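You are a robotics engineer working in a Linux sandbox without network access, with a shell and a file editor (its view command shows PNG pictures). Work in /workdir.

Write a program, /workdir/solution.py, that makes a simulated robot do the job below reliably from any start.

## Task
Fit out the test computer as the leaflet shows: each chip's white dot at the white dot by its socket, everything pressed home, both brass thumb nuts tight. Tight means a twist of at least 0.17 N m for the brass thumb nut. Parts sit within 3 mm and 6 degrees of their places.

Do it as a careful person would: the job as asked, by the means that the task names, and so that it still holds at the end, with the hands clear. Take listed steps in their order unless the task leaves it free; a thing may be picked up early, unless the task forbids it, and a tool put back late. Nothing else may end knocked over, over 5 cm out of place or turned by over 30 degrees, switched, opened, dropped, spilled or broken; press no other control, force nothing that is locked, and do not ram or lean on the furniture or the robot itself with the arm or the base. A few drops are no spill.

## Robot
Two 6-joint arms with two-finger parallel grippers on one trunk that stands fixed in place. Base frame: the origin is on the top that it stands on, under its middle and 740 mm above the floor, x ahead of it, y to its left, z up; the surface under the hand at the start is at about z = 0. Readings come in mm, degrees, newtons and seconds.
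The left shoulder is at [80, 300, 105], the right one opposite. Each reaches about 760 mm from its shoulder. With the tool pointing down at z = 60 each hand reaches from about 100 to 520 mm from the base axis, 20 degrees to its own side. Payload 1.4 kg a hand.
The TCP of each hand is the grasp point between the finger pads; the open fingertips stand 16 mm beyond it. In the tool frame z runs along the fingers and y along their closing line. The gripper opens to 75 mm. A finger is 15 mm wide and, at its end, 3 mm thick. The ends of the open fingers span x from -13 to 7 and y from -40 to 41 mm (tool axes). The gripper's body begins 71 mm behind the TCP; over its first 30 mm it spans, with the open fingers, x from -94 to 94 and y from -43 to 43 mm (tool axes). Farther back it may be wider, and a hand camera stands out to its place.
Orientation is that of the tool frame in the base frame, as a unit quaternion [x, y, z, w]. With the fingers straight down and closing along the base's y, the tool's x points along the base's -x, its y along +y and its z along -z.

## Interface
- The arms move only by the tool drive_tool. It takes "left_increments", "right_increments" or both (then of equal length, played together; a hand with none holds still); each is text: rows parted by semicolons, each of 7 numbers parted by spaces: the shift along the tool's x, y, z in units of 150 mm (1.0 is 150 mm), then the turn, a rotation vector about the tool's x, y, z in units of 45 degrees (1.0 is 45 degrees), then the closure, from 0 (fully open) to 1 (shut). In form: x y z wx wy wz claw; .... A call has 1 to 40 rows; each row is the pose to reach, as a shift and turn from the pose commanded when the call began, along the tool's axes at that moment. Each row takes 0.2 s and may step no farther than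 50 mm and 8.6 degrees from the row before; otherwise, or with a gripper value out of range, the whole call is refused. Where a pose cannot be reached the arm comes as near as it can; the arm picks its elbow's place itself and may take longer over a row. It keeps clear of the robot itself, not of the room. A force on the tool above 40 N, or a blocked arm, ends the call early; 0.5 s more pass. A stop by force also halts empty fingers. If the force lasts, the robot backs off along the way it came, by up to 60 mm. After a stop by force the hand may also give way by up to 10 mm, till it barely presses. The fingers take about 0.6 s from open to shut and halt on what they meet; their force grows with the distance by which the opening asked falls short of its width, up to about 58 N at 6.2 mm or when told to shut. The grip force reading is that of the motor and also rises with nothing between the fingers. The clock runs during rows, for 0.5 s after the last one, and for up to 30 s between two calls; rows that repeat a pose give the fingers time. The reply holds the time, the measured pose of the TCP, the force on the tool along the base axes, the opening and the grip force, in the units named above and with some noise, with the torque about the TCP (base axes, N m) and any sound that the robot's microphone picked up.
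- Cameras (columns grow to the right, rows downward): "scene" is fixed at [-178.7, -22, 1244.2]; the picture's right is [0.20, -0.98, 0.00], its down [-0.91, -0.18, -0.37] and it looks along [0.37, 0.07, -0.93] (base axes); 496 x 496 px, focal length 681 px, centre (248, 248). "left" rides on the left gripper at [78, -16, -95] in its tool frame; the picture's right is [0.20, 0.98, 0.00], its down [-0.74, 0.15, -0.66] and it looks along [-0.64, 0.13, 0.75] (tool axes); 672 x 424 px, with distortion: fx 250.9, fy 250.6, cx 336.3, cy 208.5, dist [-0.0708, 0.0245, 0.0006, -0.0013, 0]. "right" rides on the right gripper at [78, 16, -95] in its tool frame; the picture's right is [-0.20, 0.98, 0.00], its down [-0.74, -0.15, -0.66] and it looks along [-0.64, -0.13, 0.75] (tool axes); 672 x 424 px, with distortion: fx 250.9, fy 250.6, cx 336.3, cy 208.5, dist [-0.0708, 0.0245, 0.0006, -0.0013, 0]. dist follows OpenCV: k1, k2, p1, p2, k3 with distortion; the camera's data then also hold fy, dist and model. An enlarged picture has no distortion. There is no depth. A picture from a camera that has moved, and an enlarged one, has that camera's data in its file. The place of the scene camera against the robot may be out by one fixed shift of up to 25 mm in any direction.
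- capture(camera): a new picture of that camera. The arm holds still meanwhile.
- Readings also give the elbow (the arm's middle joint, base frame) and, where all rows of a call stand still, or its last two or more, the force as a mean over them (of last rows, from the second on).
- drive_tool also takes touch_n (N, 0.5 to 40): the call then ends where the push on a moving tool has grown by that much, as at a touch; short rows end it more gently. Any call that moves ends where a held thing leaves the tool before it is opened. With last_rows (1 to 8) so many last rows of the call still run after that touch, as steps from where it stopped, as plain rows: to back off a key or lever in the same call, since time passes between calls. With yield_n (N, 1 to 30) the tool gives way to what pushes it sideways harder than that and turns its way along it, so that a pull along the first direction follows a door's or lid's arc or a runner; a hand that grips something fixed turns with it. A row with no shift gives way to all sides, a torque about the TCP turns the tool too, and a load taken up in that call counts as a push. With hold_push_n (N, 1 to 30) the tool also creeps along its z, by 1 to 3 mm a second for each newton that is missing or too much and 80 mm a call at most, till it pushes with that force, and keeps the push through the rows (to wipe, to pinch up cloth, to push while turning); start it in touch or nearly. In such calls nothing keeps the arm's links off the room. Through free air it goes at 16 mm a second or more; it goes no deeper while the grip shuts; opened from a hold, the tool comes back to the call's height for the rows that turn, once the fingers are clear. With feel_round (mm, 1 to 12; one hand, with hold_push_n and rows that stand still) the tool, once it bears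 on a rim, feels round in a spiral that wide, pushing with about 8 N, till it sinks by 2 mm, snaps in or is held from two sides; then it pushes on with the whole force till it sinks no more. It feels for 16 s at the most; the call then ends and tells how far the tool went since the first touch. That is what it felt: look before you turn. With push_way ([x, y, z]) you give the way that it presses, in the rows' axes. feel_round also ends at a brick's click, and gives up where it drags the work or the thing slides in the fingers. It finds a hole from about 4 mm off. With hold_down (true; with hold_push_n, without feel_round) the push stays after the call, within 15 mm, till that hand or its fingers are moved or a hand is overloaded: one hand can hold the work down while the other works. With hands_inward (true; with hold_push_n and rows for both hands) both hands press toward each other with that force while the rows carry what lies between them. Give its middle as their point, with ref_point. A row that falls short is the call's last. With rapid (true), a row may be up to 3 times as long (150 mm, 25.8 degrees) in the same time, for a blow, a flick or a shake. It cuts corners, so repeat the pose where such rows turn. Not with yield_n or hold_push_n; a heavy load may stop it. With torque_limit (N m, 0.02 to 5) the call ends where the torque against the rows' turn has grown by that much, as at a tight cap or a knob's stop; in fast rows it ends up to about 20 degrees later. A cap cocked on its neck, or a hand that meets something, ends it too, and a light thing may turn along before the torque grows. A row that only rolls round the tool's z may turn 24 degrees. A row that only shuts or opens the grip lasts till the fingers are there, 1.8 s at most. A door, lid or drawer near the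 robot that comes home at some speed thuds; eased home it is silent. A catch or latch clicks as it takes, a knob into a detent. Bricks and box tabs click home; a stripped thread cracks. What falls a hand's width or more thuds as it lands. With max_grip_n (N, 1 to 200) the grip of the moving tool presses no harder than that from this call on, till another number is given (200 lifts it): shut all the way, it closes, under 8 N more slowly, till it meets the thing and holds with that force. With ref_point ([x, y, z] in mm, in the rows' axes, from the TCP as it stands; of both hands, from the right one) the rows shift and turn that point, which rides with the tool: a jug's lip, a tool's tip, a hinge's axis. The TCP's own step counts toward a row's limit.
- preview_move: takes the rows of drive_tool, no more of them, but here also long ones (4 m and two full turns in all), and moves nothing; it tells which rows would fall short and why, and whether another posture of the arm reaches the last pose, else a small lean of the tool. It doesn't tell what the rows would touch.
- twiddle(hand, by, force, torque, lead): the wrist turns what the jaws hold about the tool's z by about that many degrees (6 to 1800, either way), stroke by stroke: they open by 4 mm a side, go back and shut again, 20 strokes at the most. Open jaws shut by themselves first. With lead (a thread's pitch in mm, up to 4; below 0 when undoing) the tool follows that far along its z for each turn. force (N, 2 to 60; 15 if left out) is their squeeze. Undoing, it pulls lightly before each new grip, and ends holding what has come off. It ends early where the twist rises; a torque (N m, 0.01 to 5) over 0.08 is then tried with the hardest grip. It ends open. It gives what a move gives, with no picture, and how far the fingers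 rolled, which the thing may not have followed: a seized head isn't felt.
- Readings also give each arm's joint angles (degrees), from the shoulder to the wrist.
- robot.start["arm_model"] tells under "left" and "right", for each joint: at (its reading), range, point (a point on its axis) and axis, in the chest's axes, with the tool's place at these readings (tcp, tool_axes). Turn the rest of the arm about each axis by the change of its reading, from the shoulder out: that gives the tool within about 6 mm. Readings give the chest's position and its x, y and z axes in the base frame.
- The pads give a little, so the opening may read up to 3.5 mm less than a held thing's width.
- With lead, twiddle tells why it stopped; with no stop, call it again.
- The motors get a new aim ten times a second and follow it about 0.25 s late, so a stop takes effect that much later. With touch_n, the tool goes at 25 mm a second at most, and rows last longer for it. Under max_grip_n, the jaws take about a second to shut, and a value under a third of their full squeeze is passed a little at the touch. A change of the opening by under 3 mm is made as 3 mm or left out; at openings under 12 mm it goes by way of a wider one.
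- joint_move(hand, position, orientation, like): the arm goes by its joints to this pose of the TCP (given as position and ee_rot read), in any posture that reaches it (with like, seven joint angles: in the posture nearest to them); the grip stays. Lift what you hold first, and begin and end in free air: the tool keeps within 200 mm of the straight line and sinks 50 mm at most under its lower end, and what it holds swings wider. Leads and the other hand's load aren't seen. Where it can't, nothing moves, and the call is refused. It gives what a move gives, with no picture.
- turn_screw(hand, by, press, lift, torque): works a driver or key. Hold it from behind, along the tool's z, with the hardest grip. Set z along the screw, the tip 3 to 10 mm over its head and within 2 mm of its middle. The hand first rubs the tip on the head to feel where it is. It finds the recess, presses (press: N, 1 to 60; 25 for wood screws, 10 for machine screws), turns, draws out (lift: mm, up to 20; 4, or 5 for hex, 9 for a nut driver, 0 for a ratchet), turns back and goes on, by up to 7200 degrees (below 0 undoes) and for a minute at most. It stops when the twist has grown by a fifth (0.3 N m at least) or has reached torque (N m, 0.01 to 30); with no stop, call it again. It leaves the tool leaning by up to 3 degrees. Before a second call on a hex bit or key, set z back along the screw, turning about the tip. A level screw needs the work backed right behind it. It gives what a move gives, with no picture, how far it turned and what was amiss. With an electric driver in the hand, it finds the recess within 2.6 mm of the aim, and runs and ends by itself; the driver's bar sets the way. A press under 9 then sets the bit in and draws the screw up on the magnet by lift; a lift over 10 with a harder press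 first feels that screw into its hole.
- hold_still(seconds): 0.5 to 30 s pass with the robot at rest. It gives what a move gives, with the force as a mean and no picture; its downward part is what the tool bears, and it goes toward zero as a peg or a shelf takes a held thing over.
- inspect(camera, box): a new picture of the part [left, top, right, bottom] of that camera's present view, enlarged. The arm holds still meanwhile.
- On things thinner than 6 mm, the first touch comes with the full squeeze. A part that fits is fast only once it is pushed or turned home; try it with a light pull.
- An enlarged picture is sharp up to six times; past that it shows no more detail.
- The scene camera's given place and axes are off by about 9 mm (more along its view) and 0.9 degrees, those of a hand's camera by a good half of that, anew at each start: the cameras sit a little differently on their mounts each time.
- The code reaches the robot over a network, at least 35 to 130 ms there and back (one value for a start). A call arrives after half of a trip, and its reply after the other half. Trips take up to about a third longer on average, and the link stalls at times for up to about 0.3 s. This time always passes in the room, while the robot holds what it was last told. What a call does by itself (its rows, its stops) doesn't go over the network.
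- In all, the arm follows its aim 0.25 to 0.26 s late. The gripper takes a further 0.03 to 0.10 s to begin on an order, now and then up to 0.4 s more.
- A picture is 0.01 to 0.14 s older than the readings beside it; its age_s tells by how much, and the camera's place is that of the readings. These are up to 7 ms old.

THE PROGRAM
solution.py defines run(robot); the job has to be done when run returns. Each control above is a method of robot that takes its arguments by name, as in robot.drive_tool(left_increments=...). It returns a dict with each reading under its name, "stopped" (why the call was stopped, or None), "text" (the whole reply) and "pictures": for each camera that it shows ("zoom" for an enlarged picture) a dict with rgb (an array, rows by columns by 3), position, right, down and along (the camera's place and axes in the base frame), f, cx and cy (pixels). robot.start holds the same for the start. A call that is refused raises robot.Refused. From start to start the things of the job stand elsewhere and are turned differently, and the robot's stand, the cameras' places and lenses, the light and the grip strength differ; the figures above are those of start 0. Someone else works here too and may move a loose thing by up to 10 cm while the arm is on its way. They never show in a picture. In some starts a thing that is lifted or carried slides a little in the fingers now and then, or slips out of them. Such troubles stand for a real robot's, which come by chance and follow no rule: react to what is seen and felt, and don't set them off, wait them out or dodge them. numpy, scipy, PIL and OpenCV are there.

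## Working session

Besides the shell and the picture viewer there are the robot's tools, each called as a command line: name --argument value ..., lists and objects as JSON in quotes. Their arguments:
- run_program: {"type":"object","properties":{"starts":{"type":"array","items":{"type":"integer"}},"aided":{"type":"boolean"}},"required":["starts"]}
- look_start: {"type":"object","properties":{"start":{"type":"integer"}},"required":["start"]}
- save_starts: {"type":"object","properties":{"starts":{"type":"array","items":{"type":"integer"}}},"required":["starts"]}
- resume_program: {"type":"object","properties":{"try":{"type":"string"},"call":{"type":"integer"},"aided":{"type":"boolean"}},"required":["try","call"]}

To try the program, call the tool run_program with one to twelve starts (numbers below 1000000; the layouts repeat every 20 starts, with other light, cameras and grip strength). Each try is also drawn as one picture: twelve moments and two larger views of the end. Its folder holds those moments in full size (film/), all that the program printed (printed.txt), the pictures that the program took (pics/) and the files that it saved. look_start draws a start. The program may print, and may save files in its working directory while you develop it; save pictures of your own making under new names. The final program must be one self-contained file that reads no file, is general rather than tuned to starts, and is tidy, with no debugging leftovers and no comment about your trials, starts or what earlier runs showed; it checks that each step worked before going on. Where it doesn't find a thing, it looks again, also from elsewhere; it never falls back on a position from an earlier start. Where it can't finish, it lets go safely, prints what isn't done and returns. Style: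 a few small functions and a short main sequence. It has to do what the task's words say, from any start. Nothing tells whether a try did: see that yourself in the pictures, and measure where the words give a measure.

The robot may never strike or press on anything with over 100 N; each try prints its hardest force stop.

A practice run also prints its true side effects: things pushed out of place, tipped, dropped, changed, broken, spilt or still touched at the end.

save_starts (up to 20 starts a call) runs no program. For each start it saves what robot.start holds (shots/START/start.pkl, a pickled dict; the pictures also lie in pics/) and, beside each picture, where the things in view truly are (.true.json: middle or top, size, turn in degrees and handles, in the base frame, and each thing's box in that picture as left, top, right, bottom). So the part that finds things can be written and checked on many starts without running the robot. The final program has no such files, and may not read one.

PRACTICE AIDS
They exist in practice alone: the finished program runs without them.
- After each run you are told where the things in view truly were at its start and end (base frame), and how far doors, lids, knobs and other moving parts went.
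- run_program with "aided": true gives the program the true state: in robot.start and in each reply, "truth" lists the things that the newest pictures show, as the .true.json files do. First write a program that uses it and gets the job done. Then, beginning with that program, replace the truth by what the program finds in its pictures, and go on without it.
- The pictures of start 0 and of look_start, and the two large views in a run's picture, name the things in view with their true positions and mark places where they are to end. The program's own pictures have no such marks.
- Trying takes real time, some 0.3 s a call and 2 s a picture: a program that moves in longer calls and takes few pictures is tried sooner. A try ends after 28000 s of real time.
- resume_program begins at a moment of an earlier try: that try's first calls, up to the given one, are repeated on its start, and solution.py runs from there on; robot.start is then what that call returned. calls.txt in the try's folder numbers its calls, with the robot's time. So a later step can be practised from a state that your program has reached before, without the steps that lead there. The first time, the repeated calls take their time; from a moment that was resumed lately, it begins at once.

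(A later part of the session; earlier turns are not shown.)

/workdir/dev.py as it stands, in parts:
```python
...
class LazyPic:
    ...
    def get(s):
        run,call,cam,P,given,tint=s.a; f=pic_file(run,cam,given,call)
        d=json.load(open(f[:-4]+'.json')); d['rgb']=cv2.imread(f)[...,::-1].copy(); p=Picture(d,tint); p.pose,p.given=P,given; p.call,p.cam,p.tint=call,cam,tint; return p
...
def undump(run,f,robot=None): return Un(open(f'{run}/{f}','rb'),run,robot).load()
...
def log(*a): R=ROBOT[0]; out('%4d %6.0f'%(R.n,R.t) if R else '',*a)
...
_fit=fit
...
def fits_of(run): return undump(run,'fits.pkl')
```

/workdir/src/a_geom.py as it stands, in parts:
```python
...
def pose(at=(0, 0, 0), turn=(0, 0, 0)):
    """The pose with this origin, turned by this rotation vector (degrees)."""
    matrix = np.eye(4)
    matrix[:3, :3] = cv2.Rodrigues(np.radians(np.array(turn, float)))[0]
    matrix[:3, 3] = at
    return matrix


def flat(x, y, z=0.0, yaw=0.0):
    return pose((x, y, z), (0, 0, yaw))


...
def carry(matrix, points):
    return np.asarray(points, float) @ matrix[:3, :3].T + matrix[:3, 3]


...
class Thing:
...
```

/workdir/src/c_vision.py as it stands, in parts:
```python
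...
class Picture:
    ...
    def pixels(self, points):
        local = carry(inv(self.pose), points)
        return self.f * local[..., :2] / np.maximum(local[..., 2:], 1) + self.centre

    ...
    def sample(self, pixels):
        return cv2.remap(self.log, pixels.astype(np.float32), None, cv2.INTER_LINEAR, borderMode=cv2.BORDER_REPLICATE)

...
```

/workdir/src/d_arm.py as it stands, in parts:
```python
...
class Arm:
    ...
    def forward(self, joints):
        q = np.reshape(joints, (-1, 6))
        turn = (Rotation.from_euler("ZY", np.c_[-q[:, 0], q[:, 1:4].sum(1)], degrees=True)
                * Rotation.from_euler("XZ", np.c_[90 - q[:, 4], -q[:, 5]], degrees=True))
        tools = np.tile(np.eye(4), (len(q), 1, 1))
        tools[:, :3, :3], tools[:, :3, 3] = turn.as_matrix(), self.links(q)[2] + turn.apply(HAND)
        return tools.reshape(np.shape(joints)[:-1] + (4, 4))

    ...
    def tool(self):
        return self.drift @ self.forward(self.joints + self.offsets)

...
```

```bash
cd /workdir && cat > t57.py <<'E'
from dev import *
from dev import _fit
O=[]
for run in sorted(glob.glob('runs/060_*'))[:6]:
    F=undump(run,'fits.pkl')
    for d in F:
        if d['by']!='sight_fingers' or d['score']<.55: continue
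        p=d['pic'].get(); tool=d['others'][0].pose; h=abs((inv(tool)@d['things'][0].pose)[1,3]); w=(h+.08)/.495; r=[]
        for k,c in ((.495,-.08),(.5,0),(.5,-.2)):
            th=[Thing(FINGERS[s],d['motion']@tool@flat(0,s*(k*w+c))) for s in(-1,1)]
            f=_fit(p,th,d['others'],(4,4,4,.4,.4,.4),p.pose,1); g=gap(np.eye(4),inv(d['motion']@tool)@f.motion@d['motion']@tool); r+=[f.score,*(carry(inv(d['motion']@tool)@f.motion@d['motion']@tool,(0,0,16))-(0,0,16))[[0,2]]]
        O.append([round(w/5)*5,*r])
O=np.array(O)
for w in np.unique(O[:,0]): print(w,(O[:,0]==w).sum(),O[O[:,0]==w,1:].mean(0))
# silhouette of the finger from the side
F=fits_of('/workdir/runs/059_start9')
for i in (37,40):
    d=F[i]; p=d['pic'].get(); T=[d['motion']@t.pose for t in d['things']]; eye=p.pose[:3,3]; T=min(T,key=lambda t:norm(t[:3,3]-eye)); s=np.sign((inv(T)@np.r_[eye,1])[1]); out_=[]
    for z in (12,5,-5,-15,-25,-35,-42,-48):
        back=np.interp(-z,[-16,10.6,49.9],[-5.1,-28.4,-63.9]); y=s*np.interp(-z,[-16,10.6,49.9],[0,.8,3.3]); ys=s*np.interp(-z,[-16,10.6,49.9],[2.9,7.7,24]); row=[z]
        for x0,yy in ((back,y),(7,ys)):
            xs=x0+np.arange(-4,4,.05); v=np.exp(p.sample(p.pixels(carry(T,np.c_[xs,0*xs+yy,0*xs+z]))[None]))[0].sum(1); row.append(xs[abs(np.gradient(v)).argmax()]-x0)
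        out_.append(row)
    print(np.array(out_).T)
# drop during the push
import re
for run in sorted(glob.glob('runs/060_start2[0356]')+glob.glob('runs/056_start[09]')+glob.glob('runs/056_start10')):
    D={d['n']:d for d in undump(run,'drives.pkl')}; cell=undump(run,'cell.pkl'); o=[]; step=''
    for l in open(run+'/log.txt'):
        w=l.split()
        if len(w)>3 and w[2]=='STEP': step=w[4][:3]
        if len(w)>4 and w[2]=='pushed' and w[3] in('20','22','26'):
            n=int(w[0])
            if n-3 in D and n-1 in D:
                a=cell.arms[D[n-1]['side']=='right']; z=[a.forward(D[k]['joints']+a.offsets)[2,3] for k in (n-3,n-1)]; o.append('%s %.1f/%.1f'%(step,float(w[4]),z[0]-z[1]))
    print(run[5:],' '.join(o[:17]))
E
python t57.py
```

```text
20.0 12 [ 0.88 -0.04  0.07  0.88 -0.98  1.42  0.88  0.07 -0.09]
45.0 12 [ 0.81 -0.01 -0.    0.82 -0.96  1.51  0.81 -0.34  0.51]
60.0 12 [ 0.88 -0.   -0.02  0.88 -0.88  1.41  0.88 -0.42  0.66]
75.0 12 [ 0.86  0.   -0.02  0.86 -0.84  1.35  0.86 -0.47  0.75]
[[ 12.     5.    -5.   -15.   -25.   -35.   -42.   -48.  ]
 [ -2.35  -0.45  -0.65  -0.95  -1.1   -3.85  -2.05   2.45]
 [ -0.2    1.85   2.55  -0.25  -0.2   -0.2   -0.25  -0.1 ]]
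[[ 12.     5.    -5.   -15.   -25.   -35.   -42.   -48.  ]
 [ -2.85  -0.5   -0.6   -0.85  -1.3   -3.9   -1.6    2.8 ]
 [ -0.2    1.6    2.35  -0.15  -0.35  -0.2   -0.05  -0.1 ]]
056_start0 fus -0.7/5.8 fus -10.4/6.8 fus -0.5/5.4 mem 0.7/4.9 mem -0.1/4.8 mem -0.4/4.9 mem -0.7/4.8 red 4.0/7.5 red 3.9/7.7 red 11.7/0.4 red 3.1/7.3 red 10.4/0.6 red 10.9/-0.3 red 10.6/0.2 red 11.0/-0.0 red 10.3/0.6 red 10.8/-0.0
056_start10 fus -0.9/5.2 fus 4.9/-0.1 fus 4.4/-0.1 fus 4.5/-0.2 fus -2.2/5.4 fus -1.2/5.0 mem 0.7/4.8 mem -0.1/4.8 mem 1.0/5.1 mem 1.1/4.7 red 0.4/6.1 yel 1.5/5.9 blu 8.6/-0.1 blu 8.2/0.3 blu 8.2/-0.2 blu 7.1/0.3 blu 7.1/0.2
056_start9 fus -0.2/6.0 fus -0.3/5.2 mem 0.0/4.8 mem 0.0/5.0 mem -1.1/5.1 mem -0.8/4.7 red 0.3/7.3 red -0.6/6.3 red 5.8/0.2 red 6.4/0.2 red 5.8/-0.2 red 5.8/0.5 red 6.5/0.5 red 6.5/-0.5 red 6.0/0.4 red 6.0/0.5 red -0.4/6.0
060_start20 fus -0.2/6.1 fus 0.4/6.6 mem 3.5/5.0 mem 3.4/5.0 mem 3.7/4.5 mem 9.0/-0.0 mem 3.9/4.3 mem 3.4/4.6
060_start23 fus -1.2/5.2 fus 1.8/4.8 fus -0.2/5.5 mem 3.8/3.5 mem 5.0/3.1 mem 5.2/2.1 mem 9.2/-0.1 mem 3.4/4.2 mem 3.6/4.1 mem 3.4/4.1 mem 9.4/0.4 mem 3.9/3.5 mem 9.6/0.2 mem 9.3/0.1 mem 3.7/4.2 mem 4.7/4.2 mem 4.3/3.1
060_start25 fus 0.1/5.1 fus -0.2/5.8 mem 3.4/5.0 mem 4.1/4.3 mem 4.0/4.6 mem 3.5/4.9 mem 4.1/4.1 mem 4.0/4.7 mem 9.3/0.7 mem 9.3/0.4 mem 3.9/4.3 mem 4.1/4.4 mem 3.9/4.4 mem 3.9/4.6 mem 9.5/0.4 mem 4.2/4.5 mem 3.8/4.3
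060_start26 fus -0.3/5.8 fus -0.4/5.5 mem 3.3/4.5 mem 3.0/4.9 mem 3.2/4.4 mem 3.0/4.9 mem 2.6/4.8 mem 8.7/0.7 mem 2.7/4.6 mem 2.7/4.8 mem 3.0/4.7 mem 3.0/4.6 mem 2.8/4.8 mem 8.5/0.5 mem 2.9/4.4 mem 3.3/4.6 mem 2.9/4.3
```

```bash
cd /workdir && wc -l src/*.py && cat src/a_geom.py src/b_models.py
```

```text
  118 src/a_geom.py
  141 src/b_models.py
  239 src/c_vision.py
  197 src/d_arm.py
  134 src/e_plan.py
  170 src/f_cell.py
  223 src/g_survey.py
  311 src/h_handle.py
  199 src/i_seat.py
  135 src/j_main.py
 1867 total
"""Fits out the test computer: chips, fuses, heat sink, memory, cards, clamp bar and thumb nuts.

Every thing is a small set of coloured convex solids. Poses are found by laying the edges of these
solids over a picture; the same fits calibrate the arms and steer each part into its seat.
Lengths are in mm; poses are 4 x 4 matrices in the base frame, with the table top at z = 0.
"""
import contextlib
import functools
import itertools
from collections import Counter
from dataclasses import dataclass

import cv2
import numpy as np
from numpy.linalg import inv, norm
from scipy.optimize import least_squares
from scipy.spatial import ConvexHull
from scipy.spatial.transform import Rotation


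# ---------------------------------------------------------------- poses

def pose(at=(0, 0, 0), turn=(0, 0, 0)):
    """The pose with this origin, turned by this rotation vector (degrees)."""
    matrix = np.eye(4)
    matrix[:3, :3] = cv2.Rodrigues(np.radians(np.array(turn, float)))[0]
    matrix[:3, 3] = at
    return matrix


def flat(x, y, z=0.0, yaw=0.0):
    return pose((x, y, z), (0, 0, yaw))


def turn_of(matrix):
    return Rotation.from_matrix(matrix[:3, :3]).as_rotvec(degrees=True)


def heading(vector):
    return np.degrees(np.arctan2(vector[1], vector[0]))


def carry(matrix, points):
    return np.asarray(points, float) @ matrix[:3, :3].T + matrix[:3, 3]


def between(a, b, share):
    step = inv(a) @ b
    return a @ pose(share * step[:3, 3], share * turn_of(step))


def raised(matrix, height):
    return flat(0, 0, height) @ matrix


def gap(a, b):
    """Shift and turn from pose a to pose b, along the base axes."""
    return np.r_[b[:3, 3] - a[:3, 3], turn_of(b @ inv(a))]


def nudged(matrix, step):
    """The pose shifted and turned about its own origin, along the base axes."""
    moved = pose(turn=step[3:]) @ matrix
    moved[:3, 3] = matrix[:3, 3] + step[:3]
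    return moved


# ---------------------------------------------------------------- shapes

def box(x, y, low, high, length, width, paint):
    return np.array([(x + i * length / 2, y + j * width / 2, z)
                     for i in (-1, 1) for j in (-1, 1) for z in (low, high)]), paint


def drum(x, y, low, high, across, paint, sides=16):
    angles = np.arange(sides) * 2 * np.pi / sides
    return np.array([(x + across / 2 * np.cos(a), y + across / 2 * np.sin(a), z)
                     for a in angles for z in (low, high)]), paint


class Shape:
    """Convex solids, held as their planes and as points along their edges."""

    def __init__(self, solids, spacing=1.0):
        self.corners = [corners for corners, _ in solids]
        self.paints = np.array([paint for _, paint in solids], float)
        self.bounds = np.array([(c.min(0), c.max(0)) for c in self.corners])
        self.planes, samples = [], []
        for index, corners in enumerate(self.corners):
            hull = ConvexHull(corners)
            self.planes.append(np.unique(hull.equations.round(5), axis=0))
            for facet, side in np.argwhere(hull.neighbors > np.arange(len(hull.neighbors))[:, None]):
                one, other = hull.equations[[facet, hull.neighbors[facet, side]]]
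                if one[:3] @ other[:3] < 0.9999:
                    a, b = corners[np.delete(hull.simplices[facet], side)]
                    count = int(norm(b - a) / spacing + 0.6)
                    samples += [np.r_[a + (b - a) * (k + 0.5) / count, (b - a) / norm(b - a), one, other, index]
                                for k in range(count)]
        samples = np.random.default_rng(0).permutation(samples)
        self.points, self.tangents, self.faces = samples[:, :3], samples[:, 3:6], samples[:, 6:14].reshape(-1, 2, 4)
        self.owner = samples[:, 14].astype(int)


def skin(solids, spacing):
    """Points all over these solids, about that far apart."""
    points = []
    for corners, _ in solids:
        for a, b, c in corners[ConvexHull(corners).simplices]:
            count = int(2 * max(norm(b - a), norm(c - a), norm(c - b)) / spacing) + 1
            points += [a + ((b - a) * i + (c - a) * j) / count for i in range(count + 1) for j in range(count + 1 - i)]
    points = np.array(points)
    return points[np.unique(np.rint(points / spacing), axis=0, return_index=True)[1]]


@dataclass(eq=False)
class Thing:
    shape: Shape
    pose: np.ndarray


# A paint is red, green, blue and shine. Shiny faces may look light or dark; vague ones give no edges.
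TABLE, GREEN, BLACK, WHITE = (200, 190, 160, 0), (45, 125, 80, 0), (50, 50, 52, 0), (230, 228, 220, 0)
GREY, SLATE, MAUVE, PLUM = (165, 168, 172, 0), (85, 92, 105, 0), (108, 102, 106, 0), (108, 68, 96, 0)
RED, YELLOW, BLUE, VIOLET = (180, 50, 45, 0), (205, 165, 45, 0), (54, 78, 145, 0), (145, 60, 165, 0)
BRASS, STEEL, VAGUE = (170, 125, 40, 1), (170, 170, 168, 1), (np.nan, np.nan, np.nan, 0)

PCB = 13.6
SOCKETS = [(-88, -38, 53), (-16, -38, 53), (46, -38, 38), (97, -38, 38), (-92, -78, 33)]
POSTS = [(-55, 95), (-55, -3)]
BOARD = Shape(
    [box(0, 0, 12, PCB, 246, 202, GREEN), box(0, 0, 0, 8, 254, 210, SLATE)]
    + [box(x, y, PCB, 18.7, length, 19.4, BLACK) for x, y, length in SOCKETS]
    + [drum(x - length / 2 - 3.8, y, PCB, PCB + 0.1, 5.2, WHITE) for x, y, length in SOCKETS]
    + [box(x, -76, PCB, 23, 22, 8, BLACK) for x in (-26, 16)]
    + [box(68, 14 + 24 * k, PCB, 21.5, 92.3, 7.6, WHITE) for k in range(4)]
    + [box(-55, 20 + 26 * k, PCB, 25.4, 78, 9, BLACK) for k in range(3)]
    + [box(-8, 20 + 26 * k, PCB, PCB + 0.1, 10, 8, colour) for k, colour in enumerate((BLUE, YELLOW, RED))]
    + [box(x, y, PCB, 16, 19, 6, BLACK) for x, y in
       ((-100, -12), (-18, -14), (14, -14), (52, -14), (92, -14), (56, -66), (56, -80))]
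    + [drum(x, y, PCB, 25, 8, BLUE) for x, y in ((88, -68), (102, -68), (95, -82))]
    + [drum(*post, PCB, 86, 10, (120, 115, 35, 1), 6) for post in POSTS]
    + [drum(*post, 86, 101, 5.8, STEEL) for post in POSTS], 1.2)

WALL, LEAFLET, NEIGHBOUR = -420, 203, 385
ROOM = Shape([box(WALL - 200, 0, -1, 900, 400, 1600, WHITE), box(NEIGHBOUR + 300, 30, 0, 55, 600, 400, WHITE)]
             + [box(0, LEAFLET + 200 + 10 * k, 0, 19 * (k + 1), 440, 400, WHITE) for k in range(15)], 100)
STANDS = Shape([drum(0, 0, 0, 90, 96, BLACK), drum(0, 0, 0, 900, 56, BLACK)] + [box(58, y, 0, 3, 72, 200, BLACK) for y in (-300, 300)]
               + [drum(60, y, 0, 140, 84, BLACK) for y in (-300, 300)], 100)

# Cuts through a finger, from its tip up: z, front and back x, inner y, outer y at the front and at the back.
FINGER_CUTS = [(16, 7, -5.1, 0, 2.9, 2.3), (-10.6, 6.8, -28.4, 0.8, 7.7, 2.3),
               (-49.9, 6.8, -63.9, 3.3, 24, 24), (-60, 5.1, -97, 4.7, 24.1, 24.1)]


def finger(side):
    cuts = [[(front, side * inner, z), (back, side * inner, z), (front, side * thick, z), (back, side * thin, z)]
            for z, front, back, inner, thick, thin in FINGER_CUTS]
    return [(np.array(low + high), BLACK) for low, high in zip(cuts, cuts[1:])]


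PALM = [box(-42, 0, -100, -66, 106, 92, VAGUE)]
WRIST = [drum(-44, 0, -170, -100, 60, BLACK, 8), box(40, 0, -126, -112, 110, 44, BLACK), box(82, 0, -127, -82, 36, 68, BLACK)]
FINGERS = {side: Shape(finger(side)) for side in (-1, 1)}
PALM_SHAPE = Shape([box(-42, 0, -100, -57, 112, 140, VAGUE)], 20)
CLUTTER = Shape([box(0, -60, 0, 28, 800, 520, GREY), box(255, 30, 0, 78, 210, 260, GREY)], 100)

TRAY = Shape([box(0, 4, 0, 6, 123, 201, GREY)] + [box(0, -71 + 45 * k, 6, 14, 120, 12.4, BLACK) for k in range(3)]
             + [box(x, 63, 6, 13, 22, 7, GREY) for x in (-28, 28)], 1.5)
RACK = Shape([box(0, 0, 0, 6, 124, 223, GREY)] + [box(0, -95 + 28 * k, 6, 15, 96, 8, GREY) for k in range(4)]
             + [box(0, 25 + 34 * k, 6, 21, 108, 10, GREY) for k in range(3)], 1.5)


@dataclass(eq=False)
class Kind:
    """A kind of part, standing on z = 0; it is gripped across y."""
    name: str
    solids: list
    bite: float             # height of the fingertips when it is gripped
    depth: float = 0.0      # how far it sinks into its seat
    offsets: tuple = (0,)   # where along x it may be gripped
    turns: tuple = (0,)     # the ways round it may go
    push: float = 0.0       # the force that takes it home
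    home: float = 1.0       # how far it may then seem to stand out

    def __post_init__(self):
        self.shape, self.skin = Shape(self.solids, 0.7), skin(self.solids, 2.5)
        self.height = self.shape.bounds[:, 1, 2].max()
        gripped = self.shape.bounds[self.shape.bounds[:, 1, 2] > self.bite, :, :2].reshape(-1, 2)
        (self.length, self.width), self.middle = np.ptp(gripped, axis=0), (gripped.min(0) + gripped.max(0)) / 2


def chip(name, length, top, paint, *marks):
    solids = [box(0, 0, 2.5, top, length, 13.7, paint), drum(3.4 - length / 2, 0, top, top + 0.05, 5.2, WHITE), *marks]
    pins = [box(0, y, 0, 6, length - 1.5, 1, VAGUE) for y in (-7.4, 7.4)]
    return Kind(name, solids + pins, 3.8, 2.5, (0, -length / 5, length / 5), push=18, home=1.8)


def card(name, paint):
    chips = [box(x, -2.1, z - 4.4, z + 4.4, length, 2.6, VAGUE)
             for x, z, length in ((-26, 39, 34), (21, 39, 19), (-30, 23, 19), (-2, 23, 19), (28, 23, 24))]
    solids = [box(0, 0, 7.2, 68, 100, 1.6, paint), box(0, 0, 0, 7.2, 68, 1.6, VAGUE)]
    return Kind(name, solids + chips, 50, 7.2, (0, -15, 15, -30, 30), push=26, home=2.5)


def rounded(length, width, radius, height, paint):
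    corners = [drum(i * (length / 2 - radius), j * (width / 2 - radius), 0, height, 2 * radius, paint)[0] for i in (-1, 1) for j in (-1, 1)]
    return np.concatenate(corners), paint


PROCESSOR, VIDEO = chip("processor", 50.6, 7.6, BLACK), chip("video chip", 50.6, 7.6, PLUM)
ROM = chip("ROM", 35.3, 7.6, MAUVE, drum(-4.1, 0, 7.6, 7.65, 7.5, (165, 180, 190, 0)))
CLOCK = chip("clock chip", 30.2, 12.6, BLUE)
CHIPS = PROCESSOR, VIDEO, ROM, CLOCK
FUSE = Kind("fuse", [box(0, 0, 6.4, 16.7, 4.1, 18, VIOLET), box(0, 0, 16.7, 18.7, 5.1, 19.1, VIOLET)]
            + [box(0, y, 0, 6.4, 0.7, 5.4, STEEL) for y in (-4.9, 4.9)], 15, 6.4, turns=(0, 180), push=20, home=2.4)
FUSE_HEAD = flat(0, 0, 17.7)
LIE = pose((0, 0, 2.55), (0, -87.2, 0)) @ inv(FUSE_HEAD)
LYING_FUSE = Kind("fuse", [(carry(LIE, corners), paint) for corners, paint in FUSE.solids], 0.3)
SINK = Kind("heat sink", [box(0, 0, 3.7, 4.9, 53.7, 19, STEEL), box(0, 0, 0, 3.7, 53.8, 19.1, VAGUE)]
            + [box(0, 3.52 * (k - 2.5), 4.9, 12.9, 53.7, 1.4, STEEL) for k in range(6)], 3, 1.6, (0, -10, 10, -19, 19), (0, 180), 18, 3)
MEMORY = Kind("memory module", [box(0, 0, 5.2, 24.5, 89, 1.3, GREEN), box(0, 0, 0, 5.2, 74, 1.3, VAGUE)]
              + [box(10.64 * (k - 3.5), -1.9, 9.4, 22.4, 7.5, 2.5, BLACK) for k in range(8)], 13, 5.2, (0, -15, 15), push=22, home=2.5)
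CARDS = card("red card", RED), card("yellow card", YELLOW), card("blue card", BLUE)
BAR = Kind("clamp bar", [rounded(118, 18, 4, 7.8, BLACK)] + [drum(x, 0, 7.8, 7.85, 7, (90, 85, 70, 1)) for x in (-49, 49)],
           1.5, 15, (0, -15, 15), (0, 180), home=4)
NUT = Kind("thumb nut", [drum(0, 0, 4.7, 13, 22.4, BRASS, 24), drum(0, 0, 0, 4.7, 11.4, BRASS), drum(0, 0, 13, 13.05, 6.4, (60, 45, 20, 1))],
           4.5, 7, turns=tuple(range(0, 360, 20)))

FUSE_PLACES = [flat(x, -76, 16.3, 90) for x in (-26, 16)]
# What goes where on the board, in the leaflet's order.
SEATS = ([(kind, flat(x, y, 16.2)) for kind, (x, y, _) in zip((PROCESSOR, VIDEO, ROM, ROM, CLOCK), SOCKETS)]
         + [(FUSE, place) for place in FUSE_PLACES] + [(SINK, flat(-16, -38, 22.3))]
         + [(MEMORY, flat(68, 14 + 24 * k, 16.3)) for k in (3, 2, 1, 0)]
         + [(kind, flat(-55, 72 - 26 * k, 18.2)) for k, kind in enumerate(CARDS)]
         + [(BAR, flat(-55, 46, 86.4, 90))] + [(NUT, flat(*post, 94.2)) for post in POSTS])

# Where parts may stand in the holders.
STRIPS = [flat(x, -71 + 45 * k, 11.5, turn) for k in range(3) for x in (-36, -12, 12, 36) for turn in (0, 180)]
MEMORY_SLOTS = [pose((0, -95 + 28 * k, 7.5), (2, 0, 0)) for k in range(4)]
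CARD_SLOTS = [pose((0, 25 + 34 * k, 7.5), (1.5, 0, 0)) for k in range(3)]
STOCK = {TRAY: list(itertools.product(CHIPS, STRIPS)),
         RACK: [*itertools.product([MEMORY], MEMORY_SLOTS), *itertools.product(CARDS, CARD_SLOTS)]}
PLAY = {TRAY: (5, 0.5, 0.1, 0.2, 0.2, 1), RACK: (0.7, 0.3, 0.1, 1, 0.1, 0.3)}
COVER = {TRAY: Shape([box(x, y, 14, 19, length, 16, VAGUE) for x, y, length in ((-40, -71, 36), (33, -71, 50), (-34, -26, 36), (34, -26, 30), (-8, 19, 50))], 20),
         RACK: Shape([(carry(slot, kind.shape.corners[0]), VAGUE) for kind, slot in STOCK[RACK]], 20)}


@dataclass(eq=False)
class Part:
    kind: Kind
    pose: np.ndarray
    holder: Thing = None            # tray or rack, or the board once it is seated
    seen_from: np.ndarray = None    # the camera's place, as long as it has been seen from there only
    in_hand: np.ndarray = None
    grip: np.ndarray = None         # the tool's pose on it when it was last let go

    @property
    def shape(self):
        return self.kind.shape
```

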